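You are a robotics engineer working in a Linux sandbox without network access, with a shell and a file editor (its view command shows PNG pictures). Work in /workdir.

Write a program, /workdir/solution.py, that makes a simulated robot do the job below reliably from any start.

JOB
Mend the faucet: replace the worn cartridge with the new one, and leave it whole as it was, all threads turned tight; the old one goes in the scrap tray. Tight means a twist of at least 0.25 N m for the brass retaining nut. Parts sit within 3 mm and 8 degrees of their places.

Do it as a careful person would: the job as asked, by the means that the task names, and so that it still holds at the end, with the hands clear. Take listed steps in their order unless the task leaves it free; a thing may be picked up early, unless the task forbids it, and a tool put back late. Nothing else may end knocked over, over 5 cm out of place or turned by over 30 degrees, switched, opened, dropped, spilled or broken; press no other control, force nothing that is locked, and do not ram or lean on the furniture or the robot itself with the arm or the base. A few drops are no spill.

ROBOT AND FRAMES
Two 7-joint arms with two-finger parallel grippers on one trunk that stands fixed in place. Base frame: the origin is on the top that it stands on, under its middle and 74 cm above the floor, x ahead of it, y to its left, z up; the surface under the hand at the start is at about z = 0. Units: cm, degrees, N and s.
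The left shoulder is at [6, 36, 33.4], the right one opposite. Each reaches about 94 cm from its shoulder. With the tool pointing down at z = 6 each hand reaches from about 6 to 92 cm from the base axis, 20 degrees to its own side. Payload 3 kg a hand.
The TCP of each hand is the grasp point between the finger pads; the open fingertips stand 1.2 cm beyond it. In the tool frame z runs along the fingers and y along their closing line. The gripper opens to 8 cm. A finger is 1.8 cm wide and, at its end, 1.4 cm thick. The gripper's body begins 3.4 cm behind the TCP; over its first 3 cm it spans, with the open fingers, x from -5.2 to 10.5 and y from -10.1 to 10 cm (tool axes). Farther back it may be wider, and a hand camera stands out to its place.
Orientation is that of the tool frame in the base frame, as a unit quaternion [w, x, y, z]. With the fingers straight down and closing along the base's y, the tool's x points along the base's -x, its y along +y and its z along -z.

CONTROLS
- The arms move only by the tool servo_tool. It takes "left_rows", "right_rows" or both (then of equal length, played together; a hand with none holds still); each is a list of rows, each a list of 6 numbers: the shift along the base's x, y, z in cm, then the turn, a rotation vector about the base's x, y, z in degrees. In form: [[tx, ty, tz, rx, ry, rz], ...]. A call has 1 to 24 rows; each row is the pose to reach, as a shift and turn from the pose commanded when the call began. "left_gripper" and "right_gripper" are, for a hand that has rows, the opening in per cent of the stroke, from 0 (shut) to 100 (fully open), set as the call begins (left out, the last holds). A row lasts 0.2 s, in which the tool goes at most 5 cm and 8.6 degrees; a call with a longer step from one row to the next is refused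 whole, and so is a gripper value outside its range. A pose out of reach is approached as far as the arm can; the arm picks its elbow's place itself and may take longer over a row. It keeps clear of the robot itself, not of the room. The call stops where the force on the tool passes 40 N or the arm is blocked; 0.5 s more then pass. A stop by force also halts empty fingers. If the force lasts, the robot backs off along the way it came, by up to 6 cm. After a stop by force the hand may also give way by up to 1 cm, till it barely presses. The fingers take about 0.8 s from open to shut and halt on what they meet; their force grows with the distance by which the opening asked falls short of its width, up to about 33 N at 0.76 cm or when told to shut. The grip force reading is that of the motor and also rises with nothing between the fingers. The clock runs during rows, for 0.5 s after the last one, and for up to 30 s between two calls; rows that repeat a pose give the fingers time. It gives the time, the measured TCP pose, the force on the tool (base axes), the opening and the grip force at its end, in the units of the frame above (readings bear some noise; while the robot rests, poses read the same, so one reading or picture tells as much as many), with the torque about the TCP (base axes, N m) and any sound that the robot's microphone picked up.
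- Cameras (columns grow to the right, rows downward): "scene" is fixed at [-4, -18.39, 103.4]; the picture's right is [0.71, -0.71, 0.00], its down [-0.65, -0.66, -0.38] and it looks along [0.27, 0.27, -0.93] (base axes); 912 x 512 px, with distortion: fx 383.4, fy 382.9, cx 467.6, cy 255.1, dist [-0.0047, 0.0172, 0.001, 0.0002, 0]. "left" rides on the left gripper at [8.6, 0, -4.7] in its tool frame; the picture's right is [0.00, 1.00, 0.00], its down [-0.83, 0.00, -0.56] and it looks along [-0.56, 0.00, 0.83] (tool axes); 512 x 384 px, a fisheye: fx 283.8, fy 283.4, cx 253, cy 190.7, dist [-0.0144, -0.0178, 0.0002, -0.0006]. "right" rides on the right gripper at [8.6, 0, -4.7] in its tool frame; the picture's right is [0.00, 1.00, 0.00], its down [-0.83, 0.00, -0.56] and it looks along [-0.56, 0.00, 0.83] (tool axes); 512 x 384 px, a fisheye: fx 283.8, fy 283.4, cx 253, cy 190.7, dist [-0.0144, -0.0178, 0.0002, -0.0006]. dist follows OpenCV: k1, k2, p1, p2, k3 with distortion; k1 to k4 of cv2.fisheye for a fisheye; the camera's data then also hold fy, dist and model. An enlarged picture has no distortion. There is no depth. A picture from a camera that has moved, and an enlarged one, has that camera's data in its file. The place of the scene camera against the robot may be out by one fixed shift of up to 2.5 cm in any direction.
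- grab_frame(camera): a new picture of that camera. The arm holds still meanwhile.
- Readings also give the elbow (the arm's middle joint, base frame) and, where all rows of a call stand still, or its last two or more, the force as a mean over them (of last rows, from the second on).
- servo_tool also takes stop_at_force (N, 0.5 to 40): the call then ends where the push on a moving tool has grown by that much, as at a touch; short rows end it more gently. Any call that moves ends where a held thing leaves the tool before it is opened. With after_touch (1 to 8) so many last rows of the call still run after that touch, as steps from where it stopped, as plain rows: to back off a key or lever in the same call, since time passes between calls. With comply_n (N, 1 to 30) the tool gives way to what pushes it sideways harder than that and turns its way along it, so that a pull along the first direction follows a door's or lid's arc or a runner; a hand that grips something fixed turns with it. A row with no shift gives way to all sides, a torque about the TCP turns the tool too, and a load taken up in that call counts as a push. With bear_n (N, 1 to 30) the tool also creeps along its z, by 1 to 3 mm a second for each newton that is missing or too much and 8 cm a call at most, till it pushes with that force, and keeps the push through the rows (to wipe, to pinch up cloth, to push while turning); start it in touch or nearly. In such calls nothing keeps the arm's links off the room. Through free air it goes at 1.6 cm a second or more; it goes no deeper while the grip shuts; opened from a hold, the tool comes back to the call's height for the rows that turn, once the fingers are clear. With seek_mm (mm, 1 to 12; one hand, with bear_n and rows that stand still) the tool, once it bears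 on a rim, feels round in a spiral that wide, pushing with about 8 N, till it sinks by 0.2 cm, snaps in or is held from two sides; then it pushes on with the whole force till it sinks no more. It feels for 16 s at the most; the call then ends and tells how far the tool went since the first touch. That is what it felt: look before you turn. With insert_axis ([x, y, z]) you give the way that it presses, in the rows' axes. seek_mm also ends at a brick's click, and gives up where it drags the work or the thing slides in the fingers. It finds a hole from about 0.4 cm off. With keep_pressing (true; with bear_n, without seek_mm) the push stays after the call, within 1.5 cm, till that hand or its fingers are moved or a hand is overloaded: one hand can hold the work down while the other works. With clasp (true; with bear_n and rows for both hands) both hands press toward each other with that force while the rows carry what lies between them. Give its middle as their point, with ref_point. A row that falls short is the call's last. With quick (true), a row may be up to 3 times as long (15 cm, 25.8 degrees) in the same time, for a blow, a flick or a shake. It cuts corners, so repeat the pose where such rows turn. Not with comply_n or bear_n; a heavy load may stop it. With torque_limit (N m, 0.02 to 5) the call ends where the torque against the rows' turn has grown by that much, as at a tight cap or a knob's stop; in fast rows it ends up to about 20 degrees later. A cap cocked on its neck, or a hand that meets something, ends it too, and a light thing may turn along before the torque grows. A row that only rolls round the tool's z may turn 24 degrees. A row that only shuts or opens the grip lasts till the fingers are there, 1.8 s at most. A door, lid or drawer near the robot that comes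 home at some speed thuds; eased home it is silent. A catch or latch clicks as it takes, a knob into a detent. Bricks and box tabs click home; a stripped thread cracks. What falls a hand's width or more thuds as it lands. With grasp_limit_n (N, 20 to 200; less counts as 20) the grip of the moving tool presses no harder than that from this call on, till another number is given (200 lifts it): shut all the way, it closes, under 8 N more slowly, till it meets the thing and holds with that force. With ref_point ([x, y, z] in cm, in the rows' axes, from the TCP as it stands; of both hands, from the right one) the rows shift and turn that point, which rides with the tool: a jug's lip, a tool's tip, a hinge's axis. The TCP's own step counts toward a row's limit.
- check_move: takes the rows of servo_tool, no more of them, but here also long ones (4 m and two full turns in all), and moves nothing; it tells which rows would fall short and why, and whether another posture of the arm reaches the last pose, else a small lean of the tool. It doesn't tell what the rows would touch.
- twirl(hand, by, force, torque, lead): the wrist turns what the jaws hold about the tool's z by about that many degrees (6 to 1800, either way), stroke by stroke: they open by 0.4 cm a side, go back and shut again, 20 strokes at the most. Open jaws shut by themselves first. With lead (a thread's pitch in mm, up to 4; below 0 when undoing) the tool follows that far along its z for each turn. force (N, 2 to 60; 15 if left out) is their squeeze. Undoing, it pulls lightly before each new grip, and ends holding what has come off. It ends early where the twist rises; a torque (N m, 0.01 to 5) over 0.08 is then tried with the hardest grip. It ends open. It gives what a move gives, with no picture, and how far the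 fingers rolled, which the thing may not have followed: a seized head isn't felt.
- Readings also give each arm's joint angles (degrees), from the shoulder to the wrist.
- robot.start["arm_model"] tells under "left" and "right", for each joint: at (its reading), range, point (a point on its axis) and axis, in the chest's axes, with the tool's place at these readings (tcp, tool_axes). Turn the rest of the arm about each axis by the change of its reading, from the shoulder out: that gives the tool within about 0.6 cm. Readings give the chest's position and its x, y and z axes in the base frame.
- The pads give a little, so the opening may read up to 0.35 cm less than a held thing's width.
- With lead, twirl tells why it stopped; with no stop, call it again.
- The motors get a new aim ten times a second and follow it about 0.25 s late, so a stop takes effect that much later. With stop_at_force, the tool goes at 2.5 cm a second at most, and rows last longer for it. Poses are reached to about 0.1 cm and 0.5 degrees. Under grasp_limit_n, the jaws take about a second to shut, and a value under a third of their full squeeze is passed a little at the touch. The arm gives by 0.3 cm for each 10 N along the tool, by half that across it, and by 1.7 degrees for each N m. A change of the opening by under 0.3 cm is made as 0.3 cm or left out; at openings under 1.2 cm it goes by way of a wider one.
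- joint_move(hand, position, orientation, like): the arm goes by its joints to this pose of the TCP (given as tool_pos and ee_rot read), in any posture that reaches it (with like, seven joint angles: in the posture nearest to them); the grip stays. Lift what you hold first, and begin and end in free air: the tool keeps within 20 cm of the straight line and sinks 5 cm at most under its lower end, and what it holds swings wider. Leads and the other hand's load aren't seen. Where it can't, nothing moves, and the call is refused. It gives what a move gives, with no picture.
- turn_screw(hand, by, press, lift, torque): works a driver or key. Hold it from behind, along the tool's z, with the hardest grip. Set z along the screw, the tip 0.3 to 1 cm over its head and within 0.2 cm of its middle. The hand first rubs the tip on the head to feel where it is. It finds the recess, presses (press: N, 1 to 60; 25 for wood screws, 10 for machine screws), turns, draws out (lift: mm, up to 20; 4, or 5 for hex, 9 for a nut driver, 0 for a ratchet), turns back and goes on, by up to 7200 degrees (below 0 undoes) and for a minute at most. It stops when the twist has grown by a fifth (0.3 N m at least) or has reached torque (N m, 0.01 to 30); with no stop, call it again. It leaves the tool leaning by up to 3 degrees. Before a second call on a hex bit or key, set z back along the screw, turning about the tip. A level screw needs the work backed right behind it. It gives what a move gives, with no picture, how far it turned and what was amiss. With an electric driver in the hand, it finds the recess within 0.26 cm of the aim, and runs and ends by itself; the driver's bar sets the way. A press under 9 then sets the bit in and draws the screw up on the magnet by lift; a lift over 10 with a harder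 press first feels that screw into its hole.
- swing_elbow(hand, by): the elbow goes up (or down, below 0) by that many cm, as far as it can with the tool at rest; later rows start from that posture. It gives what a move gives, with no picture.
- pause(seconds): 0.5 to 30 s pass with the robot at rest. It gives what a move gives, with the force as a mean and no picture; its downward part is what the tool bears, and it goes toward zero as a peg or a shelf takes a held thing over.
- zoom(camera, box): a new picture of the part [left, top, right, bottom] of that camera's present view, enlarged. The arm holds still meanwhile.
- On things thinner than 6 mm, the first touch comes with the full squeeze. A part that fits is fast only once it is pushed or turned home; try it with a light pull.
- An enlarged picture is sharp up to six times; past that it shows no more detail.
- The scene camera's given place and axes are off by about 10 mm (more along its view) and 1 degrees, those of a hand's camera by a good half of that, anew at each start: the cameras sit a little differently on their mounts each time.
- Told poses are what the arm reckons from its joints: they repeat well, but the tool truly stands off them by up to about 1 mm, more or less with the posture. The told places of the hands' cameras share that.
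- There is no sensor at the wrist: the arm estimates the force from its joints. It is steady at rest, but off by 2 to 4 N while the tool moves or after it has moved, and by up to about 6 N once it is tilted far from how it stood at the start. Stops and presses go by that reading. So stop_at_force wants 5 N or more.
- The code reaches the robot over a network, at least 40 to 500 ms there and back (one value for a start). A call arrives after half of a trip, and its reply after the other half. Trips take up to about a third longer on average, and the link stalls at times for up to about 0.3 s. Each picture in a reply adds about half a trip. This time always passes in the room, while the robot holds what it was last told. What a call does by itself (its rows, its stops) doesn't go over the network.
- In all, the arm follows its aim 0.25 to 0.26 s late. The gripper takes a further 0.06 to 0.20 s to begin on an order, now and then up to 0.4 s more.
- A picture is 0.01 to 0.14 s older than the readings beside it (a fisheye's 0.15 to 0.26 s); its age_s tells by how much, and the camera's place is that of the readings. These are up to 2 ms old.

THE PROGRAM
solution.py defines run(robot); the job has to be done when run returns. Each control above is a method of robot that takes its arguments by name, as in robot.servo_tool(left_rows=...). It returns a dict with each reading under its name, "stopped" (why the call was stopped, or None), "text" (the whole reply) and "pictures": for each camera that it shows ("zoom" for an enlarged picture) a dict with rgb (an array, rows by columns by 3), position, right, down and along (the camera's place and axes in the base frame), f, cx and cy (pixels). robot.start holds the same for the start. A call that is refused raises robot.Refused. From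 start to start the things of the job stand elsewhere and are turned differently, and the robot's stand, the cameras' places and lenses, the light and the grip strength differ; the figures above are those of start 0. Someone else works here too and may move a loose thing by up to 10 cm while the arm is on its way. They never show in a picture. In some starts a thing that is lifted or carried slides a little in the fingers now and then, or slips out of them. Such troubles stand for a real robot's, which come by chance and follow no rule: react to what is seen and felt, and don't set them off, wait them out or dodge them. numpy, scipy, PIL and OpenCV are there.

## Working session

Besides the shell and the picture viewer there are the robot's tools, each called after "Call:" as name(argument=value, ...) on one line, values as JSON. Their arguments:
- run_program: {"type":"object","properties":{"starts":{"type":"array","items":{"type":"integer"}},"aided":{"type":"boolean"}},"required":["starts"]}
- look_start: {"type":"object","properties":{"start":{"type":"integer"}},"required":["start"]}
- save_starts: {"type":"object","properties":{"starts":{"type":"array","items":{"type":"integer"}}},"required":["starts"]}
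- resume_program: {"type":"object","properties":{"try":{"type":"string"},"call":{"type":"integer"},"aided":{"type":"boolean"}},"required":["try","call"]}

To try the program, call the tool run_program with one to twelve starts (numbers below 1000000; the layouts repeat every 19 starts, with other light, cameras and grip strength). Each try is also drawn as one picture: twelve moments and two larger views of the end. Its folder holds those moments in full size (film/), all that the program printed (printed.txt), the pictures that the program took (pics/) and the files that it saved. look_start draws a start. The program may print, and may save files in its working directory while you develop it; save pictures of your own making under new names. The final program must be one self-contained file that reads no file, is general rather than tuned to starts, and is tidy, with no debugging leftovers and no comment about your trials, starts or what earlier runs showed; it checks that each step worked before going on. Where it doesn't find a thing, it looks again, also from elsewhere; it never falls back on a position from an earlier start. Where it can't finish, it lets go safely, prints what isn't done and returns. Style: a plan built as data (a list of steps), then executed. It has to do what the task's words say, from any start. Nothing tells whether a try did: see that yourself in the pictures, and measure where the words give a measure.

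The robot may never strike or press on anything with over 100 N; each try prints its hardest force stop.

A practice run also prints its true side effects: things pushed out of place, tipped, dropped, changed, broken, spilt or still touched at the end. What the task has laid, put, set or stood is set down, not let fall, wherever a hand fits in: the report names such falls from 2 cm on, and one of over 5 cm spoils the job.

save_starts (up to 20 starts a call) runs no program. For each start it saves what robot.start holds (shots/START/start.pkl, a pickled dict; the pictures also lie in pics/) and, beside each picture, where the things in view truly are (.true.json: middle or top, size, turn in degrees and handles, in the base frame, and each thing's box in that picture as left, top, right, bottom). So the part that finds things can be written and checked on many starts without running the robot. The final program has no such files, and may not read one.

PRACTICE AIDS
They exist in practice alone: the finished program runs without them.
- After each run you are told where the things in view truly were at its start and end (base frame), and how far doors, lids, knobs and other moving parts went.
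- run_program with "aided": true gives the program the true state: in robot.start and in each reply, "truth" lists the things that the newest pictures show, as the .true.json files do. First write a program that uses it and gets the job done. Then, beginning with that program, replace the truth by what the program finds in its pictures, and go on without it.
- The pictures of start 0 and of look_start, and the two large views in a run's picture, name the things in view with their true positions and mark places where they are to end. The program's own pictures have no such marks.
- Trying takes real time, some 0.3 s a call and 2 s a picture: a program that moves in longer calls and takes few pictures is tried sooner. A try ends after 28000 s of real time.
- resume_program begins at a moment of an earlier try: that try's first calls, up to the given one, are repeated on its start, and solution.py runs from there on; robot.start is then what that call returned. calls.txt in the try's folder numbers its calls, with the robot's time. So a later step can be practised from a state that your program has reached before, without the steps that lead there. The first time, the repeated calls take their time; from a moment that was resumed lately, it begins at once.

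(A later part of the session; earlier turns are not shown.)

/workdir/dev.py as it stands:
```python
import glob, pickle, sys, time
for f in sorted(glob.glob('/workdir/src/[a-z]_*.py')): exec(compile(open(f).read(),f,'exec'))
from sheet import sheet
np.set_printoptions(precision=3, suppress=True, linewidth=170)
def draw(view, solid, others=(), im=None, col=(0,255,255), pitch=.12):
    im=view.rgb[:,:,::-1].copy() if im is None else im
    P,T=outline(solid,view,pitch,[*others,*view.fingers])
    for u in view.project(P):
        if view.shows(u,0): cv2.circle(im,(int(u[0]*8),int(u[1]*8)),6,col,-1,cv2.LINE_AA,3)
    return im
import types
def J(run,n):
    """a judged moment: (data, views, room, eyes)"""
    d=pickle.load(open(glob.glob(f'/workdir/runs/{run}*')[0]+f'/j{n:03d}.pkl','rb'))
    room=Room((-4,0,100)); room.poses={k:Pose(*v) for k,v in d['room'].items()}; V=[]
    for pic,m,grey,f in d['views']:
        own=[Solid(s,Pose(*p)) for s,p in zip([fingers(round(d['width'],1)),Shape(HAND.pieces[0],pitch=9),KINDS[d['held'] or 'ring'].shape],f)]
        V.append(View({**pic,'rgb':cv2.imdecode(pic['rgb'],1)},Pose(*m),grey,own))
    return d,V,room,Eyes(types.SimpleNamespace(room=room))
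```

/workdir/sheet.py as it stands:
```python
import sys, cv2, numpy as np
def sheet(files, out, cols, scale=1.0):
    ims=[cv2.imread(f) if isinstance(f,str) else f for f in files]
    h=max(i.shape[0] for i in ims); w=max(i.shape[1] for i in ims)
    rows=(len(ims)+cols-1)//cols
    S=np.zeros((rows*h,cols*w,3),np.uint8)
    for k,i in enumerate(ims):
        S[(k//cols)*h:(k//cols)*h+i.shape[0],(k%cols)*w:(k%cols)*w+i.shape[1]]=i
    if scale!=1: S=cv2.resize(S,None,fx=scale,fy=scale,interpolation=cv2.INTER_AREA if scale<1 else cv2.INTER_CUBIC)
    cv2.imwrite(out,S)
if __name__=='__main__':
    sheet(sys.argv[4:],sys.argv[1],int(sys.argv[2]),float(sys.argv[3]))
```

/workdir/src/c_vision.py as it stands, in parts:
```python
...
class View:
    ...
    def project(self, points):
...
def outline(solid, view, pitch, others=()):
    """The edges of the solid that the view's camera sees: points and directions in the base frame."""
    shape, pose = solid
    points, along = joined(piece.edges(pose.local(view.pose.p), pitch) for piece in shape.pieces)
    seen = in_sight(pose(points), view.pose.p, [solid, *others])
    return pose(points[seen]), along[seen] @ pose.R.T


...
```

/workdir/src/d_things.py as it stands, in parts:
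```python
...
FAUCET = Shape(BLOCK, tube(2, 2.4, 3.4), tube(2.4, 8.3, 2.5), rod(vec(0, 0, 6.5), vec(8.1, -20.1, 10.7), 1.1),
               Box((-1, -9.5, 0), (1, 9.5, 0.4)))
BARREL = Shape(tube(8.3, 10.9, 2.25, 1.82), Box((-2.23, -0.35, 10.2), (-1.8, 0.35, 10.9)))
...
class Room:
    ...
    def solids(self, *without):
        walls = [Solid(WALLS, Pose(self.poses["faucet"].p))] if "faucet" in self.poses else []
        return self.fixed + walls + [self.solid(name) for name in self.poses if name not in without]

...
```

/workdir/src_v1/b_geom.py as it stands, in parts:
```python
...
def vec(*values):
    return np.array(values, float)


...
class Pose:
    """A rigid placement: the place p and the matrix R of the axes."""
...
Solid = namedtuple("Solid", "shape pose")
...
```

Call:
run_program(starts=[19,20,21,27], aided=true)

```text
start 19: the program ran to its end; ended at 82 s after 57 calls; force stops 0; side effects: none; picture: runs/033_start19/film.png
truly, at the start (base frame, cm): cartridge middle [8.4, -16.1, 3.4], turned -75.0 degrees; faucet lever middle [19.2, 0.0, 14.8], turned -90.0 degrees; trim dome middle [22.5, 0.0, 11.9], turned -90.0 degrees; scrap tray top [22.5, 20.0, 0.4], turned -90.0 degrees; leaflet middle [52.1, 20.3, 13.3], turned -85.0 degrees
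truly, at the end (base frame, cm): cartridge middle [8.4, -16.1, 3.4], turned -75.0 degrees; faucet lever middle [19.2, 0.0, 14.8], turned -90.0 degrees; trim dome middle [22.5, 0.0, 11.9], turned -90.0 degrees; scrap tray top [22.5, 20.0, 0.4], turned -90.0 degrees; scrap tray middle [22.5, 20.0, 1.5], turned -90.0 degrees; leaflet middle [52.1, 20.3, 13.3], turned -85.0 degrees
[0 0s] STEP 0 make way
[4 11s] STEP 1 survey the bench
[13 65s]   j001 faucet: [22.76  0.32  0.03] y1.3 l0.5 sup 0.48 
[13 71s]   j002 tray: [22.94 19.51  0.  ] y0.0 l0.3 sup 0.52 err [ 0.44 -0.49  0.  ] yaw 0
[13 86s]   j003 leaflet: [52.38 20.1  -0.09] y6.3 l0.9 sup 0.91 err [-1.79 -0.61 -0.17] yaw 1
[13 86s] STEP 2 calibrate the right camera
[57 212s]  mount [ 0.55 -0.39 -0.47] [-0.21 -0.29  0.28] views 10 lens [ 8.56  0.01 -4.75] grey [-0.04  0.  ]
[57 212s]   j004 tray: [22.64 20.   -0.12] y0.0 l0.2 sup 0.78 err [ 0.14 -0.   -0.12] yaw 0
[57 212s]   j005 faucet: [22.6   0.04  0.04] y-0.2 l0.3 sup 0.75 
[57 213s]   j006 leaflet: [52.34 20.45 -0.1 ] y5.5 l1.0 sup 0.98 err [-1.93 -0.18 -0.19] yaw 1
[57 213s]   j007 dome: [22.49  0.02 10.4 ] y-1.2 l0.7 sup 0.89 err [-0.    0.04  0.05] yaw -1
[57 213s] STEP 3 calibrate the left camera
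calibrate the left camera: the right arm finds no way back
calibrate the left camera: the right arm finds no way back
calibrate the left camera: the right arm finds no way back
[57 215s] STEP 16 take the hands away
take the hands away: the right arm finds no way back
take the hands away: the right arm finds no way back
take the hands away: the right arm finds no way back
Not done: calibrate the left camera; find the new cartridge; take off the lever; take off the dome; unscrew the nut; take off the ring; put the worn cartridge in the tray; put in the new cartridge; put on the ring; put on the nut; tighten the nut; snap on the dome; put on the lever; take the hands away
[57 217s] end

start 20: the program ran to its end; ended at 510 s after 264 calls; force stops 0; side effects: none; picture: runs/033_start20/film.png
truly, at the start (base frame, cm): cartridge middle [18.3, -14.8, 3.4], turned -58.0 degrees; faucet lever middle [14.2, 0.0, 14.8], turned -90.0 degrees; trim dome middle [17.5, 0.0, 11.9], turned -90.0 degrees; scrap tray top [17.5, 20.0, 0.4], turned -90.0 degrees; leaflet middle [44.9, 1.7, 13.3], turned -100.0 degrees
truly, at the end (base frame, cm): cartridge middle [18.3, -14.8, 3.4], turned -58.0 degrees; pressure ring middle [38.1, -27.4, 0.5], turned -46.0 degrees; faucet lever middle [25.8, 12.4, 2.0], turned -135.0 degrees; brass retaining nut middle [28.2, 27.6, 1.3], turned 88.0 degrees; trim dome middle [30.7, 17.6, 1.6], turned -135.0 degrees; worn cartridge middle [17.4, 20.1, 3.8], turned -90.0 degrees; scrap tray top [17.5, 20.0, 0.4], turned -90.0 degrees
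(2 calls): right w3.6 pick [17.38 -0.04 12.52] y14 l0 -> [ 38.   -27.5    1.42] y59 l0
[209 889s]   j028 ring: [17.36 -0.03 11.1 ] y-0.6 l0.0 sup 0.89 err [-0.12 -0.03  0.  ] yaw -1
[212 897s]    servo_tool right p=[17.42, -0.04, 12.55] F=[-0.7, -0.5, 1.9] Tz=0.08 w=3.56   
[220 928s]   j029 ring: [ 38.   -27.5    3.95] y44.6 l1.1 sup 0.78 err [-0.1   0.   -0.05] yaw -0
[222 938s]    servo_tool right p=[38.05, -27.5, 1.46] F=[-0.9, -0.6, 0.4] Tz=-0.03 w=3.53 stopped in row 10 (right hand): the force on the tool changed by as much as was asked; the commanded pose now   
[226 945s]   j030 ring: [ 37.96 -27.5    0.01] y44.1 l0.0 sup 0.91 err [-0.13 -0.09  0.01] yaw 0
[226 945s] STEP 9 put the worn cartridge in the tray
[232 959s]   j031 tray: [17.35 20.01 -0.22] y-0.2 l1.3 sup 0.62 err [-0.11  0.02 -0.22] yaw -0
[234 973s]  plan worn cartridge (2 calls): right w1.0 pick [17.38 -0.04 14.6 ] y179 l0 -> [17.36 20.01  6.28] y179 l0
[241 983s]   j032 worn cartridge: [17.54 -0.01  8.5 ] y0.3 l0.0 sup 0.90 err [ 0.04 -0.02  0.  ] yaw 0
[244 989s]    servo_tool right p=[17.67, -0.05, 14.59] F=[-1.1, -0.8, 0.7] Tz=0.07 w=0.93   
[251 1009s]   j033 worn cartridge: [16.92 20.02  4.11] y-1.5 l2.8 sup 0.91 err [-0.11  0.02 -0.08] yaw -1
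[253 1018s]    servo_tool right p=[17.52, 20.05, 6.55] F=[-1.0, -1.5, 0.6] Tz=0.03 w=0.93 stopped in row 7 (right hand): the force on the tool changed by as much as was asked; the commanded pose now l  
[257 1025s]   j034 worn cartridge: [17.41 20.08  0.18] y0.6 l0.0 sup 0.90 err [-0.19 -0.02 -0.22] yaw 1
[261 1031s]   j035 tray: [17.35 20.   -0.22] y0.2 l1.2 sup 0.64 err [-0.12  0.01 -0.22] yaw 0
[261 1031s] STEP 10 put in the new cartridge
[261 1033s]  plan new cartridge (0 calls): None
[261 1046s]  plan new cartridge (0 calls): None
[261 1050s]  plan new cartridge (0 calls): None
put in the new cartridge: no hand can move the new cartridge
[261 1052s]  plan new cartridge (0 calls): None
[261 1065s]  plan new cartridge (0 calls): None
[261 1070s]  plan new cartridge (0 calls): None
put in the new cartridge: no hand can move the new cartridge
[261 1072s]  plan new cartridge (0 calls): None
[261 1086s]  plan new cartridge (0 calls): None
[261 1091s]  plan new cartridge (0 calls): None
put in the new cartridge: no hand can move the new cartridge
[261 1091s] STEP 16 take the hands away
Not done: put in the new cartridge; put on the ring; put on the nut; tighten the nut; snap on the dome; put on the lever; take the hands away
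[264 1123s] end

start 21: the program ran to its end; ended at 885 s after 469 calls; force stops 1, the hardest at 40 N; side effects: none; picture: runs/033_start21/film.png
truly, at the start (base frame, cm): cartridge middle [11.5, -4.5, 3.4], turned -166.0 degrees; faucet lever middle [19.2, -5.0, 14.8], turned -90.0 degrees; trim dome middle [22.5, -5.0, 11.9], turned -90.0 degrees; scrap tray top [22.5, 15.0, 0.4], turned -90.0 degrees; leaflet middle [49.7, -0.4, 13.3], turned -93.0 degrees
truly, at the end (base frame, cm): cartridge middle [22.3, -5.0, 11.9], turned -87.0 degrees; faucet lever middle [19.2, -5.1, 14.8], turned -86.0 degrees; trim dome middle [22.5, -5.0, 11.9], turned -91.0 degrees; worn cartridge middle [22.6, 15.2, 3.8], turned -91.0 degrees; scrap tray top [22.5, 15.0, 0.4], turned -90.0 degrees
 p=[22.57, -5.03, 14.26] F=[0.2, 1.6, 1.8] Tz=0.16 w=6.13 stopped in row 7 (left hand): the force on the tool changed by as much as was asked; the commanded pose now li  ['stops so far: 1, the hardest at 40 N']
[423 1712s]    servo_tool left p=[22.58, -4.97, 12.26] F=[-1.8, 0.8, 1.9] Tz=0.16 w=6.13 stopped in row 8 (left hand): it sank and bears again, or is held from two sides; the commanded pose is now th  ['the left tool went since the first touch: [0.04, 0.05, -0.01]', 'stops so far: 1, the hardest at 40 N']
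[424 1718s]    servo_tool left p=[22.55, -4.98, 12.05] F=[-7.7, 9.9, 27.2] Tz=0.01 w=6.13  snap ['stops so far: 1, the hardest at 40 N']
snap on the dome: the left arm fell short: out of reach
[436 1744s]   j066 dome: [22.6  -4.9  10.37] y-0.3 l0.7 sup 0.95 err [0.11 0.08 0.02] yaw 1
[436 1744s] STEP 15 put on the lever
[438 1747s]  plan lever (2 calls): left w3.8 pick [ 15.36 -17.48   1.4 ] y-1 l0 -> [22.48 -4.99 15.3 ] y179 l0
[444 1761s]   j067 lever: [ 15.39 -17.5   -0.  ] y179.3 l0.0 sup 0.67 err [0.04 0.07 0.  ] yaw 0
[447 1769s]    servo_tool left p=[15.28, -17.52, 1.39] F=[0.8, -0.3, 3.2] Tz=0.07 w=3.75   ['stops so far: 1, the hardest at 40 N']
[454 1798s]   j068 lever: [22.46 -4.96 17.81] y-1.2 l0.8 sup 0.79 err [0.12 0.   0.04] yaw -0
[454 1798s]   j069 new cartridge: [22.62 -4.95  8.41] y-0.8 l0.0 sup 0.52 err [ 0.11  0.06 -0.09] yaw -4
[457 1806s]   j070 lever: [22.49 -5.02 17.61] y-1.2 l0.7 sup 0.79 err [0.14 0.05 0.02] yaw -0
[457 1806s]   j071 new cartridge: [22.64 -5.05  8.41] y-1.7 l0.0 sup 0.26 err [ 0.12 -0.02 -0.09] yaw -5
[460 1816s]   j072 lever: [22.51 -4.93 16.16] y-0.8 l0.7 sup 0.78 err [ 0.16  0.01 -0.05] yaw 0
[460 1816s]   j073 new cartridge: [22.49 -5.16  8.42] y-1.4 l0.0 sup 0.16 err [-0.03 -0.15 -0.09] yaw -4
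[462 1824s]    servo_tool left p=[22.46, -5.01, 16.54] F=[-0.4, 1.5, 0.5] Tz=-0.02 w=3.75 stopped in row 8 (left hand): the force on the tool changed by as much as was asked; the commanded pose now li  ['stops so far: 1, the hardest at 40 N']
[463 1835s]    servo_tool left p=[22.56, -4.94, 15.29] F=[-0.8, 1.8, 2.2] Tz=0.09 w=3.75 stopped in row 8 (left hand): it sank and bears again, or is held from two sides; the commanded pose is now th  ['the left tool went since the first touch: [0.06, 0.05, -1.18]', 'stops so far: 1, the hardest at 40 N']
[467 1843s]   j074 lever: [22.54 -4.9  13.82] y2.0 l0.5 sup 0.64 err [0.09 0.09 0.12] yaw -2
[467 1843s] STEP 16 take the hands away
The faucet is mended.
[469 1848s] end

start 27: the program ran to its end; ended at 341 s after 177 calls; force stops 0; side effects: faucet nut is still touched; picture: runs/033_start27/film.png
truly, at the start (base frame, cm): cartridge middle [13.1, -18.1, 3.4], turned -60.0 degrees; faucet lever middle [19.2, 10.0, 14.8], turned -90.0 degrees; trim dome middle [22.5, 10.0, 11.9], turned -90.0 degrees; scrap tray top [22.5, 30.0, 0.4], turned -90.0 degrees; leaflet middle [48.6, 28.9, 13.3], turned -77.0 degrees; scrap tray middle [22.5, 30.0, 1.5], turned -90.0 degrees
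truly, at the end (base frame, cm): cartridge middle [13.1, -18.1, 3.4], turned -60.0 degrees; pressure ring middle [22.5, 10.0, 11.6], turned -90.0 degrees; faucet lever middle [36.3, 15.0, 1.1], turned 90.0 degrees; brass retaining nut middle [22.5, 10.0, 16.4], turned 7.0 degrees; trim dome middle [33.1, 7.5, 1.6], turned 89.0 degrees; worn cartridge middle [22.3, 10.0, 11.9], turned -90.0 degrees; scrap tray top [22.5, 30.0, 0.4], turned -90.0 degrees; scrap tray middle [22.5, 30.0, 1.5], turned -90.0 degrees; leaflet middle [48.6, 28.9, 13.3], turned -77.0 degrees
aw 0
[122 398s]    servo_tool right p=[22.36, 10.01, 15.12] F=[-1.1, -1.3, 0.1] Tz=-0.15 w=3.76   
[130 430s]   j012 lever: [32.9  15.    9.06] y179.5 l0.4 sup 0.84 err [-0.05 -0.13 -0.14] yaw -0
[132 446s]    servo_tool right p=[33.06, 15.02, 1.24] F=[-2.8, -0.2, 0.5] Tz=0.06 w=3.76 stopped in row 11 (right hand): the force on the tool changed by as much as was asked; the commanded pose now   
[136 454s]   j013 lever: [32.88 15.02 -0.  ] y-178.0 l0.0 sup 0.71 err [-0.17  0.14  0.  ] yaw 2
[136 454s] STEP 6 take off the dome
[138 457s]  plan dome (2 calls): right w6.0 pick [22.43  9.97 12.2 ] y15 l0 -> [33.   7.5  1.8] y-165 l0
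[145 468s]   j014 dome: [22.42  9.97 10.39] y0.0 l0.0 sup 0.68 err [-0.07 -0.03  0.04] yaw 0
[148 478s]    servo_tool right p=[22.4, 9.97, 12.17] F=[-0.9, -1.3, -0.1] Tz=0.0 w=5.89   
[149 483s]    servo_tool right p=[22.47, 10.01, 12.94] F=[-1.8, -1.5, -1.8] Tz=0.06 w=5.87  pop 
[156 510s]   j015 dome: [32.88  7.47  3.88] y179.7 l2.1 sup 0.77 err [-0.08 -0.04 -0.17] yaw 1
[158 522s]    servo_tool right p=[33.21, 7.56, 1.8] F=[-1.0, 0.1, 0.1] Tz=-0.04 w=5.85 stopped in row 12 (right hand): the force on the tool changed by as much as was asked; the commanded pose now   
[162 530s]   j016 dome: [33.11  7.52 -0.01] y-179.9 l0.0 sup 0.77 err [ 0.    0.02 -0.06] yaw 1
[162 530s] STEP 7 unscrew the nut
[164 533s]  plan nut (2 calls): right w5.15 pick [22.43  9.97 12.2 ] y-165 l0 -> [33.  22.5  2.2] y150 l0
[170 544s]   j017 nut: [22.5   9.99 10.  ] y0.4 l0.0 sup 0.96 err [ 0.   -0.01  0.05] yaw 0
[173 707s]    twirl right p=[22.55, 10.01, 12.45] F=[-2.6, 0.4, 1.2] Tz=-0.11 w=6.62   ['fingers rolled: -720.0', 'strokes: 5']
[174 784s]    twirl right p=[22.47, 9.99, 13.14] F=[-2.1, -2.1, -1.1] Tz=-0.02 w=5.11 it has come off its thread and is still held  ['fingers rolled: -460.0', 'strokes: 4']
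[175 788s]    servo_tool right p=[22.47, 9.99, 13.14] F=[-2.1, -2.0, -1.0] Tz=-0.01 w=5.11   
unscrew the nut: there is no way on with the nut
unscrew the nut: there is no place for the nut
unscrew the nut: there is no place for the nut
[177 944s] STEP 16 take the hands away
take the hands away: there is no place for the nut
take the hands away: there is no place for the nut
take the hands away: there is no place for the nut
Not done: unscrew the nut; take off the ring; put the worn cartridge in the tray; put in the new cartridge; put on the ring; put on the nut; tighten the nut; snap on the dome; put on the lever; take the hands away
[177 1193s] end
```

```bash
cd /workdir
cat > lg.sh <<'E'
#!/bin/sh
# lg.sh RUN_start : condensed log
grep -v " j[0-9][0-9][0-9] " /workdir/runs/$1*/printed.txt | sed -e "s/the force on the tool changed by as much as was asked.*/TOUCH/; s/\['stops so far[^]]*\]//; s/, 'stops so far[^]]*//; s/servo_tool/servo/; s/the commanded pose.* \[/[/" | cut -c1-${2:-200}
E
chmod +x lg.sh; ./lg.sh 033_start21 | sed -n '1,200p'
```

```text
[0 0s] STEP 0 make way
[4 13s] STEP 1 survey the bench
[13 92s] STEP 2 calibrate the right camera
[57 243s]  mount [-0.02  0.15 -0.16] [-0.1   0.42  0.6 ] views 10 lens [ 8.59  0.01 -4.75] grey [ 0.01 -0.03]
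[57 245s] STEP 3 calibrate the left camera
[103 359s]  mount [ 0.38  0.07 -1.42] [-0.17 -0.04  0.24] views 10 lens [ 8.57  0.03 -4.7 ] grey [ 0.06 -0.05]
[103 359s] STEP 4 find the new cartridge
[111 381s] STEP 5 take off the lever
[113 386s]  plan lever (2 calls): left w3.8 pick [22.38 -4.99 15.3 ] y179 l4 -> [ 15.5 -17.5   1.4] y-1 l0
[123 406s]    servo left p=[22.51, -5.02, 15.22] F=[-0.7, 0.0, 1.8] Tz=0.13 w=3.78   
[132 447s]    servo left p=[15.33, -17.51, 1.31] F=[1.3, 0.1, 2.1] Tz=0.18 w=3.78 stopped in row 10 (left hand): TOUCH
[136 456s] STEP 6 take off the dome
[138 459s]  plan dome (2 calls): left w6.0 pick [22.48 -4.99 12.2 ] y-1 l0 -> [33.  -5.   1.8] y-136 l0
[148 478s]    servo left p=[22.4, -4.96, 12.23] F=[0.0, -0.2, 2.8] Tz=0.05 w=6.1   
[149 481s]    servo left p=[22.38, -4.98, 12.99] F=[-0.3, -1.1, 0.8] Tz=0.04 w=6.1  pop 
[158 513s]    servo left p=[32.93, -5.0, 1.85] F=[-0.6, 1.4, 2.3] Tz=0.04 w=6.1 stopped in row 11 (left hand): TOUCH
[162 522s] STEP 7 unscrew the nut
[164 525s]  plan nut (2 calls): left w5.15 pick [22.48 -4.99 12.2 ] y-166 l0 -> [33.   5.   2.2] y-31 l0
[174 690s]    twirl left p=[22.53, -4.98, 12.52] F=[0.0, 1.0, 0.1] Tz=0.1 w=6.61   ['fingers rolled: -720.0', 'strokes: 6']
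[175 754s]    twirl left p=[22.55, -4.98, 13.23] F=[0.5, 0.9, -0.8] Tz=0.01 w=5.1 it has come off its thread and is still held  ['fingers rolled: -370.0', 'strokes: 3']
[176 757s]    servo left p=[22.55, -4.98, 13.23] F=[0.6, 0.9, -0.8] Tz=0.03 w=5.1   
[186 797s]    servo left p=[33.0, 4.88, 2.22] F=[1.1, -0.6, 3.0] Tz=0.06 w=5.1 stopped in row 9 (left hand): TOUCH
[190 806s] STEP 8 take off the ring
[192 810s]  plan ring (2 calls): left w3.6 pick [22.48 -4.99 12.52] y-61 l0 -> [33.   15.    1.42] y-61 l0
[202 828s]    servo left p=[22.45, -4.87, 12.58] F=[1.0, 0.1, 1.2] Tz=0.06 w=3.61   
[212 862s]    servo left p=[32.96, 14.99, 1.48] F=[-1.0, 0.3, 2.2] Tz=0.05 w=3.61 stopped in row 9 (left hand): TOUCH
[216 870s] STEP 9 put the worn cartridge in the tray
[226 900s]  plan worn cartridge (2 calls): right w1.0 pick [22.48 -4.99 14.6 ] y179 l0 -> [22.54 15.2   6.41] y179 l0
[236 920s]    servo right p=[22.59, -5.03, 14.56] F=[1.9, 0.1, 2.2] Tz=0.04 w=0.95   
[246 956s]    servo right p=[22.62, 15.23, 6.54] F=[0.3, 1.3, 2.0] Tz=-0.06 w=0.95 stopped in row 10 (right hand): TOUCH
[254 973s] STEP 10 put in the new cartridge
[256 976s]  plan new cartridge (2 calls): right w1.0 pick [11.68 -4.69  6.2 ] y15 l15 -> [22.48 -4.99 14.79] y89 l15
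[265 997s]    servo right p=[11.61, -4.7, 6.23] F=[0.8, -0.1, 3.3] Tz=-0.09 w=0.95   
[282 1054s]    servo right p=[22.5, -4.87, 14.76] F=[0.1, 0.8, 2.2] Tz=0.08 w=0.95 stopped in row 6 (right hand): TOUCH
[286 1061s] STEP 11 put on the ring
[288 1064s]  plan ring (2 calls): right w3.6 pick [33.07 14.97  1.43] y44 l0 -> [22.48 -4.99 12.52] y44 l0
put on the ring: the ring isn't where it was
[311 1112s]  plan ring (5 calls): left w3.6 pick [38.52 22.62  1.42] y-60 l3 -> [22.48 -4.99 12.52] y-61 l0
[320 1127s]    servo left p=[38.52, 22.83, 1.47] F=[0.3, 1.4, 1.8] Tz=0.08 w=3.61   
[337 1186s]    servo left p=[22.57, -5.01, 12.57] F=[0.8, 1.2, 1.9] Tz=0.06 w=3.61 stopped in row 4 (left hand): TOUCH
[341 1195s] STEP 12 put on the nut
[343 1198s]  plan nut (2 calls): left w5.15 pick [33.02  4.96  2.21] y-32 l0 -> [22.48 -4.99 12.2 ] y-166 l0
[353 1221s]    servo left p=[32.89, 5.03, 2.14] F=[-1.0, -0.4, 1.5] Tz=0.22 w=5.1   
[369 1301s]    servo left p=[22.41, -5.03, 13.13] F=[-0.1, 0.5, 2.0] Tz=0.13 w=5.1 stopped in row 8 (left hand): TOUCH
[370 1325s]    servo left p=[22.6, -4.94, 12.54] F=[1.0, 0.8, -2.4] Tz=0.16 w=5.12 stopped in row 8 (left hand): the force on the tool passed its limit at 40 N (the readings are from after the   ['the
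[374 1337s] STEP 13 tighten the nut
[376 1339s]  plan nut (2 calls): left w5.15 pick [22.69 -4.92 12.64] y-136 l1 -> [22.69 -4.92 12.64] y-136 l1
[384 1480s]    twirl left p=[22.45, -4.99, 12.19] F=[-0.1, 0.5, 2.2] Tz=0.05 w=6.75   
[385 1570s]    twirl left p=[22.52, -4.94, 12.1] F=[-0.3, 1.4, 1.1] Tz=0.05 w=6.55 the twist at the wrist rose to the torque asked for  
[395 1592s] STEP 14 snap on the dome
[397 1595s]  plan dome (2 calls): left w6.0 pick [33.01 -5.01  1.8 ] y-135 l0 -> [22.48 -4.99 12.2 ] y-1 l0
[406 1615s]    servo left p=[32.88, -5.14, 1.8] F=[0.8, 0.9, 2.3] Tz=0.05 w=6.13   
[422 1671s]    servo left p=[22.57, -5.03, 14.26] F=[0.2, 1.6, 1.8] Tz=0.16 w=6.13 stopped in row 7 (left hand): TOUCH
[423 1712s]    servo left p=[22.58, -4.97, 12.26] F=[-1.8, 0.8, 1.9] Tz=0.16 w=6.13 stopped in row 8 (left hand): it sank and bears again, or is held from two sides; [0.04, 0.05, -0.01]']
[424 1718s]    servo left p=[22.55, -4.98, 12.05] F=[-7.7, 9.9, 27.2] Tz=0.01 w=6.13  snap 
snap on the dome: the left arm fell short: out of reach
[436 1744s] STEP 15 put on the lever
[438 1747s]  plan lever (2 calls): left w3.8 pick [ 15.36 -17.48   1.4 ] y-1 l0 -> [22.48 -4.99 15.3 ] y179 l0
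[447 1769s]    servo left p=[15.28, -17.52, 1.39] F=[0.8, -0.3, 3.2] Tz=0.07 w=3.75   
[462 1824s]    servo left p=[22.46, -5.01, 16.54] F=[-0.4, 1.5, 0.5] Tz=-0.02 w=3.75 stopped in row 8 (left hand): TOUCH
[463 1835s]    servo left p=[22.56, -4.94, 15.29] F=[-0.8, 1.8, 2.2] Tz=0.09 w=3.75 stopped in row 8 (left hand): it sank and bears again, or is held from two sides; [0.06, 0.05, -1.18]']
[467 1843s] STEP 16 take the hands away
The faucet is mended.
[469 1848s] end
```

```bash
cd /workdir && tail -3 runs/033_start19/trace.txt | cut -c1-150; tail -5 runs/033_start27/trace.txt | cut -c1-150;  ./lg.sh 033_start20 | sed -n '1,40p'
```

```text
47 t74 joint right [25.71 -0.19 34.12] y-10 l0 w8.0 J[61.1, -24.7, 0.1, 142.7, -0.1, 62.0, 71.1] E[3.2, -41.01, 65.59] F[-1.2, 1.9, -0.2] T[-0.36, -0.
51 t77 joint right [22.84  0.33 20.1 ] y-30 l0 w8.0 J[62.7, -12.6, 2.5, 154.7, 1.2, 37.9, 94.2] E[6.17, -34.81, 65.99] F[-0.7, -0.4, -0.9] T[0.03, -0.
55 t80 joint right [22.77  0.26 20.1 ] y30 l0 w8.0 J[64.1, -12.7, 1.2, 154.8, 0.2, 37.9, 34.9] E[6.29, -35.0, 65.99] F[-0.6, 1.4, 0.2] T[-0.18, -0.13,
173 t303 twirl right [22.55 10.01 12.45] y-165 l0 w6.62 J[35.0, 13.7, 33.6, 139.6, -15.8, 29.5, -113.5] E[15.01, -24.08, 62.5] F[-2.6, 0.4, 1.2] T[0.0
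174 t337 twirl right [22.47  9.99 13.14] y-65 l1 w5.11 J[3.8, 24.8, 63.4, 137.6, -37.4, 37.1, -198.8] E[22.1, -27.51, 60.49] F[-2.1, -2.1, -1.1] T[0.1
175 t338 servo right [22.47  9.99 13.14] y-65 l1 w5.11 J[3.8, 24.8, 63.4, 137.6, -37.4, 37.1, -198.8] E[22.1, -27.51, 60.49] F[-2.1, -2.0, -1.0] T[0.1
176 t339 servo right [22.48  9.99 13.98] y-65 l1 w5.11 J[1.0, 24.9, 66.5, 137.5, -37.3, 38.4, -198.9] E[22.09, -28.09, 60.7] F[-1.0, -0.1, -1.0] T[0.0
177 t341 servo right [22.47  9.99 17.27] y-65 l1 w5.11 J[-9.8, 27.6, 78.8, 136.8, -39.2, 44.8, -197.4] E[23.21, -30.79, 60.71] F[0.2, -0.2, -1.4] T[0.
[0 0s] STEP 0 make way
[4 14s] STEP 1 survey the bench
[13 93s] STEP 2 calibrate the right camera
[59 234s]  mount [-0.27 -0.08  0.45] [ 0.09 -0.09  0.62] views 10 lens [ 8.59  0.01 -4.75] grey [ 0.05 -0.05]
[59 236s] STEP 3 calibrate the left camera
[96 335s]  mount [ 0.28 -0.28 -0.28] [-0.17  0.3  -0.21] views 7 lens [ 8.55  0.02 -4.69] grey [ 0.02 -0.04]
[96 335s] STEP 4 find the new cartridge
[103 354s]     check: left hand would fall short: row 5 (row 5: the arm would meet the other arm; short by 13.1 cm and 0.0 degrees; another posture of the arm reaches the last pose)
[107 361s] STEP 5 take off the lever
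[111 371s]  plan lever (4 calls): right w3.8 pick [17.28 -0.04 15.3 ] y179 l4 -> [28.  10.   1.4] y134 l0
[120 392s]    servo right p=[17.42, 0.03, 15.26] F=[-0.5, -0.2, 0.7] Tz=0.1 w=3.75   
[129 425s]    servo right p=[28.03, 10.09, 1.64] F=[0.5, 0.4, 0.5] Tz=0.02 w=3.75 stopped in row 9 (right hand): TOUCH
[147 512s] STEP 6 take off the dome
[149 522s]  plan dome (2 calls): right w6.0 pick [17.38 -0.04 12.2 ] y59 l0 -> [30.5 17.5  1.8] y14 l0
[159 541s]    servo right p=[17.43, -0.11, 12.21] F=[-0.9, 0.1, 1.1] Tz=-0.1 w=5.95   
[160 545s]    servo right p=[17.41, -0.14, 12.99] F=[-1.2, -0.9, -1.6] Tz=-0.05 w=5.95  pop 
[169 575s]    servo right p=[30.57, 17.56, 1.85] F=[-1.0, -1.1, 0.3] Tz=0.02 w=5.95 stopped in row 11 (right hand): TOUCH
[173 582s] STEP 7 unscrew the nut
[175 586s]  plan nut (2 calls): right w5.15 pick [17.38 -0.04 12.2 ] y14 l0 -> [28.  27.5  2.2] y14 l0
[185 744s]    twirl right p=[17.46, -0.01, 12.57] F=[-1.2, -0.8, -0.2] Tz=-0.01 w=6.6   ['fingers rolled: -720.0', 'strokes: 6']
[186 812s]    twirl right p=[17.44, 0.0, 13.17] F=[-0.5, -1.3, -1.2] Tz=-0.05 w=5.12 it has come off its thread and is still held  ['fingers rolled: -420.0', 'strokes: 3']
[187 814s]    servo right p=[17.44, 0.0, 13.16] F=[-0.5, -1.3, -1.2] Tz=-0.05 w=5.12   
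[197 864s]    servo right p=[28.22, 27.56, 2.21] F=[-1.0, -0.7, 1.1] Tz=0.17 w=5.12 stopped in row 11 (right hand): TOUCH
[201 871s] STEP 8 take off the ring
[203 878s]  plan ring (2 calls): right w3.6 pick [17.38 -0.04 12.52] y14 l0 -> [ 38.   -27.5    1.42] y59 l0
[212 897s]    servo right p=[17.42, -0.04, 12.55] F=[-0.7, -0.5, 1.9] Tz=0.08 w=3.56   
[222 938s]    servo right p=[38.05, -27.5, 1.46] F=[-0.9, -0.6, 0.4] Tz=-0.03 w=3.53 stopped in row 10 (right hand): TOUCH
[226 945s] STEP 9 put the worn cartridge in the tray
[234 973s]  plan worn cartridge (2 calls): right w1.0 pick [17.38 -0.04 14.6 ] y179 l0 -> [17.36 20.01  6.28] y179 l0
[244 989s]    servo right p=[17.67, -0.05, 14.59] F=[-1.1, -0.8, 0.7] Tz=0.07 w=0.93   
[253 1018s]    servo right p=[17.52, 20.05, 6.55] F=[-1.0, -1.5, 0.6] Tz=0.03 w=0.93 stopped in row 7 (right hand): TOUCH
[261 1031s] STEP 10 put in the new cartridge
[261 1033s]  plan new cartridge (0 calls): None
[261 1046s]  plan new cartridge (0 calls): None
[261 1050s]  plan new cartridge (0 calls): None
put in the new cartridge: no hand can move the new cartridge
[261 1052s]  plan new cartridge (0 calls): None
[261 1065s]  plan new cartridge (0 calls): None
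[261 1070s]  plan new cartridge (0 calls): None
put in the new cartridge: no hand can move the new cartridge
```

```bash
cd /workdir && grep -E "^\[(27[0-9]|28[0-2]|32[89]|33[0-7]|36[0-9]|37[0-4]|41[0-9]|42[0-9]|43[0-6]) " runs/033_start21/printed.txt | grep " j0" | cut -c1-130; grep -E "^(27[4-9]|28[0-4]|36[1-9]|37[0-3]|41[5-9]|42[0-9]|45[5-9]|46[0-5]) " runs/033_start21/trace.txt | sed 's/ E\[[^]]*\]//' | cut -c1-170
```

```text
[273 1022s]   j029 new cartridge: [22.48 -4.87 12.39] y0.4 l1.3 sup 0.94 err [-0.04  0.06 -0.21] yaw 1
[273 1022s]   j030 barrel: [22.5  -4.94 -0.02] y-0.2 l0.4 sup 0.80 
[276 1029s]   j031 new cartridge: [22.45 -4.99 12.2 ] y0.3 l0.5 sup 0.94 err [-0.03 -0.01 -0.1 ] yaw 1
[276 1029s]   j032 barrel: [22.52 -4.95 -0.02] y-0.6 l0.4 sup 0.80 
[279 1039s]   j033 new cartridge: [22.55 -4.97 11.78] y-0.6 l0.0 sup 0.93 err [-0.04  0.04 -0.12] yaw 1
[279 1039s]   j034 barrel: [22.49 -4.97 -0.02] y0.0 l0.4 sup 0.81 
[328 1150s]   j042 ring: [22.61 -4.98 17.07] y-0.7 l0.9 sup 0.79 err [ 0.12  0.11 -0.03] yaw -2
[328 1150s]   j043 new cartridge: [22.63 -4.98  8.41] y-2.2 l0.0 sup 0.78 err [ 0.11  0.04 -0.09] yaw -0
[331 1158s]   j044 ring: [22.61 -5.   16.78] y-0.7 l0.9 sup 0.78 err [ 0.12  0.1  -0.02] yaw -2
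[331 1158s]   j045 new cartridge: [22.63 -4.98  8.41] y-2.0 l0.0 sup 0.75 err [ 0.11  0.04 -0.09] yaw -0
[334 1168s]   j046 ring: [22.58 -4.97 14.06] y-1.2 l0.5 sup 0.84 err [ 0.09  0.13 -0.04] yaw -2
[334 1168s]   j047 new cartridge: [22.61 -4.97  8.4 ] y-1.4 l0.0 sup 0.74 err [ 0.09  0.05 -0.1 ] yaw 1
[361 1259s]   j050 nut: [22.57 -5.02 15.05] y-2.9 l0.4 sup 0.91 err [ 0.18  0.08 -0.  ] yaw -180
[361 1259s]   j051 barrel: [22.54 -4.96 -0.02] y-0.9 l0.3 sup 0.69 
[364 1272s]   j052 nut: [22.56 -4.92 14.73] y-1.2 l0.4 sup 0.90 err [0.16 0.08 0.08] yaw -179
[364 1272s]   j053 barrel: [22.52 -4.97 -0.02] y-0.9 l0.3 sup 0.67 
[367 1288s]   j054 nut: [22.56 -4.92 12.1 ] y-0.8 l0.6 sup 0.91 err [0.25 0.08 0.05] yaw -180
[367 1288s]   j055 barrel: [22.51 -4.96 -0.01] y-0.9 l0.3 sup 0.63 
[374 1337s]   j056 nut: [22.7  -4.94 10.44] y-1.3 l0.8 sup 0.93 err [ 0.2   0.07 -0.01] yaw 180
[414 1643s]   j060 dome: [22.44 -4.98 14.34] y-1.0 l1.8 sup 0.71 err [ 0.09  0.02 -0.11] yaw -1
[414 1643s]   j061 nut: [22.59 -4.96  9.95] y1.1 l0.6 sup 0.83 err [ 0.09  0.05 -0.  ] yaw -151
[417 1652s]   j062 dome: [22.51 -5.01 14.13] y-0.5 l1.0 sup 0.69 err [ 0.04 -0.01 -0.02] yaw -2
[417 1652s]   j063 nut: [22.56 -4.99  9.95] y1.3 l0.5 sup 0.84 err [ 0.06  0.02 -0.  ] yaw -151
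[420 1661s]   j064 dome: [22.62 -4.9  13.38] y-1.0 l0.9 sup 0.70 err [ 0.02 -0.01 -0.07] yaw -1
[420 1661s]   j065 nut: [22.58 -4.97  9.95] y1.5 l0.5 sup 0.89 err [ 0.08  0.04 -0.  ] yaw -150
[436 1744s]   j066 dome: [22.6  -4.9  10.37] y-0.3 l0.7 sup 0.95 err [0.11 0.08 0.02] yaw 1
274 t491 servo right [22.51 -4.96 18.57] y89 l16 w0.95 J[64.2, -11.4, 0.2, 153.5, -7.6, 53.0, -18.7] F[0.6, 0.1, 2.4] T[0.0, 0.03, 0.1]
277 t494 servo right [22.63 -4.86 18.12] y87 l17 w0.95 J[64.0, -10.2, 0.3, 153.1, -7.5, 52.8, -17.8] F[1.2, 0.9, 1.6] T[-0.13, 0.15, -0.04]
280 t498 servo right [22.5  -4.85 17.72] y88 l16 w0.95 J[64.1, -9.9, 0.6, 153.5, -8.2, 51.8, -17.6] F[-0.2, 1.1, 1.9] T[-0.06, 0.04, 0.04]
281 t503 servo right [22.52 -4.92 15.09] y88 l16 w0.95 J[63.6, -5.9, 0.8, 154.3, -8.9, 47.1, -16.9] F[0.2, 1.2, 2.6] T[-0.09, 0.08, 0.01]
282 t505 servo right [22.5  -4.87 14.76] y88 l16 w0.95 J[63.6, -5.4, 0.8, 154.3, -9.0, 46.5, -16.7] F[0.1, 0.8, 2.2] T[-0.04, 0.07, 0.08]
283 t506 servo right [22.5  -4.88 14.76] y88 l16 w2.55 J[63.6, -5.4, 0.8, 154.3, -9.0, 46.4, -16.7] F[0.1, 0.6, 1.9] T[-0.05, 0.05, 0.08]
284 t508 servo right [22.47 -4.96 18.75] y88 l16 w2.55 J[63.5, -11.6, 1.2, 153.3, -7.8, 53.6, -18.1] F[1.0, 0.3, 1.0] T[-0.23, 0.09, -0.09]
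362 t618 servo left [22.45 -4.92 16.81] y-164 l0 w5.1 J[67.9, -1.5, 0.2, 148.4, -0.1, 32.9, -95.9] F[0.1, -0.2, 1.3] T[0.15, -0.09, -0.01]
365 t622 servo left [22.43 -4.95 14.19] y-164 l1 w5.1 J[67.6, 2.5, 0.5, 148.9, -1.1, 28.3, -94.4] F[-0.7, 0.2, 1.0] T[0.0, -0.08, 0.05]
368 t626 servo left [22.36 -4.95 13.64] y-164 l0 w5.1 J[67.5, 3.3, 0.7, 149.1, -0.2, 27.2, -95.1] F[0.3, 0.2, 0.1] T[-0.06, 0.05, 0.18]
369 t628 servo left [22.41 -5.03 13.13] y-164 l0 w5.1 J[67.4, 4.2, 0.8, 149.0, -0.3, 26.4, -95.0] F[-0.1, 0.5, 2.0] T[-0.08, -0.12, 0.13]
370 t635 servo left [22.6  -4.94 12.54] y-163 l1 w5.12 J[66.9, 5.0, 1.1, 149.2, -1.0, 24.9, -94.5] F[1.0, 0.8, -2.4] T[-0.17, -0.04, 0.16]
371 t637 servo left [22.6  -4.95 12.55] y-163 l1 w6.72 J[66.8, 5.1, 1.1, 149.2, -1.0, 24.9, -94.5] F[0.3, 0.9, 1.9] T[-0.2, -0.12, 0.16]
372 t639 servo left [22.54 -5.02 17.36] y-163 l1 w6.72 J[66.3, -2.4, 1.8, 148.9, -0.1, 32.2, -95.2] F[-0.7, 1.3, 1.9] T[-0.14, -0.15, 0.06]
415 t791 servo left [22.52 -5.01 15.97] y-1 l2 w6.13 J[68.2, -0.2, 0.0, 148.8, -2.9, 30.9, 70.2] F[-0.5, 0.4, 1.9] T[-0.08, -0.15, 0.29]
418 t794 servo left [22.59 -4.93 15.21] y-1 l2 w6.13 J[68.1, 0.9, 0.1, 148.7, -4.3, 30.1, 70.9] F[-0.2, 0.3, 1.6] T[-0.14, 0.05, 0.29]
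421 t798 servo left [22.6  -5.04 14.78] y-1 l2 w6.13 J[68.1, 1.6, 0.1, 148.9, -4.1, 28.7, 70.7] F[0.2, 2.0, 1.3] T[-0.24, 0.06, 0.23]
422 t800 servo left [22.57 -5.03 14.26] y-1 l2 w6.13 J[68.0, 2.4, 0.2, 149.0, -4.2, 27.8, 70.8] F[0.2, 1.6, 1.8] T[-0.27, 0.02, 0.16]
423 t816 servo left [22.58 -4.97 12.26] y-2 l2 w6.13 J[66.5, 5.6, 1.5, 149.0, -5.0, 24.8, 70.5] F[-1.8, 0.8, 1.9] T[0.0, 0.05, 0.16]
424 t818 servo left [22.55 -4.98 12.05] y-2 l2 w6.13 J[66.4, 5.9, 1.5, 149.1, -5.3, 24.2, 70.7] F[-7.7, 9.9, 27.2] T[0.12, 0.07, 0.01]
425 t820 servo left [22.55 -4.96 12.04] y-2 l2 w7.73 J[66.4, 5.9, 1.6, 149.1, -5.3, 24.3, 70.8] F[-0.2, 0.3, 1.0] T[0.05, 0.07, 0.05]
426 t822 servo left [22.59 -4.96 15.17] y-2 l2 w7.73 J[66.1, 0.9, 2.1, 149.0, -4.2, 29.4, 69.8] F[0.7, -0.7, -0.9] T[0.13, 0.03, -0.08]
427 t823 servo left [22.59 -4.96 15.16] y-2 l2 w7.73 J[66.1, 0.9, 2.1, 149.0, -4.2, 29.4, 69.8] F[0.7, -0.7, -0.9] T[0.13, 0.02, -0.06]
428 t824 servo left [22.48 -5.06 16.16] y-1 l0 w7.73 J[65.9, -0.3, 2.2, 148.2, 0.3, 32.3, 66.7] F[0.7, 0.8, 0.3] T[-0.22, -0.12, 0.01]
455 t863 servo left [22.46 -5.02 19.03] y179 l1 w3.75 J[61.3, -4.6, 6.9, 147.9, 0.8, 36.1, -113.1] F[0.0, 0.7, -0.2] T[-0.29, -0.08, 0.14]
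458 t867 servo left [22.49 -4.95 17.64] y180 l1 w3.75 J[61.1, -2.8, 7.1, 148.6, -0.4, 33.5, -111.6] F[0.0, 0.7, 0.1] T[-0.27, -0.07, 0.1]
461 t871 servo left [22.42 -5.08 17.14] y180 l1 w3.75 J[61.1, -1.9, 7.2, 148.4, 0.2, 33.0, -112.1] F[0.8, 1.3, -0.3] T[-0.21, 0.17, 0.03]
462 t873 servo left [22.46 -5.01 16.54] y180 l1 w3.75 J[61.0, -1.0, 7.2, 148.6, 0.0, 32.0, -112.0] F[-0.4, 1.5, 0.5] T[-0.23, 0.0, -0.02]
463 t877 servo left [22.56 -4.94 15.29] y180 l1 w3.75 J[60.7, 0.8, 7.3, 148.9, -0.4, 29.9, -111.8] F[-0.8, 1.8, 2.2] T[-0.32, -0.1, 0.09]
464 t878 servo left [22.55 -4.94 15.28] y180 l1 w5.35 J[60.7, 0.8, 7.3, 148.9, -0.4, 29.9, -111.8] F[-0.8, 1.9, 1.7] T[-0.33, -0.07, 0.06]
465 t880 servo left [22.46 -4.94 19.25] y180 l1 w5.35 J[60.6, -5.0, 7.6, 148.0, 0.9, 36.5, -112.7] F[0.4, 1.1, 0.0] T[-0.22, -0.21, -0.05]
```

```bash
cd /workdir && cat > t1.py <<'E'
from dev import *
ims=[]
for run,n in (('033_start21',55),('033_start21',34),('030',3),('033_start21',47)):
    d,V,room,eyes=J(run,n); v=V[0]
    P=Pose(*d['pose']); c=v.project(Pose(P.p*[1,1,0])(vec(0,0,10)))
    k=4; im=cv2.resize(v.rgb[:,:,::-1],None,fx=k,fy=k,interpolation=cv2.INTER_CUBIC)
    ax=Pose(P.p*[1,1,0])
    for sh in (BARREL,FAUCET):
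        pts,_=outline(Solid(sh,ax),v,.2,room.solids()+v.fingers)
        for u in v.project(pts): cv2.circle(im,(int((u[0]+.5)*k),int((u[1]+.5)*k)),1,(0,0,255),-1)
    x,y=(c*k).astype(int); ims.append(im[max(0,y-420):max(0,y-420)+640,x-320:x+320])
sheet(ims,'v/a.png',2,1)
E
python3 t1.py
```

```text
(no output)
```

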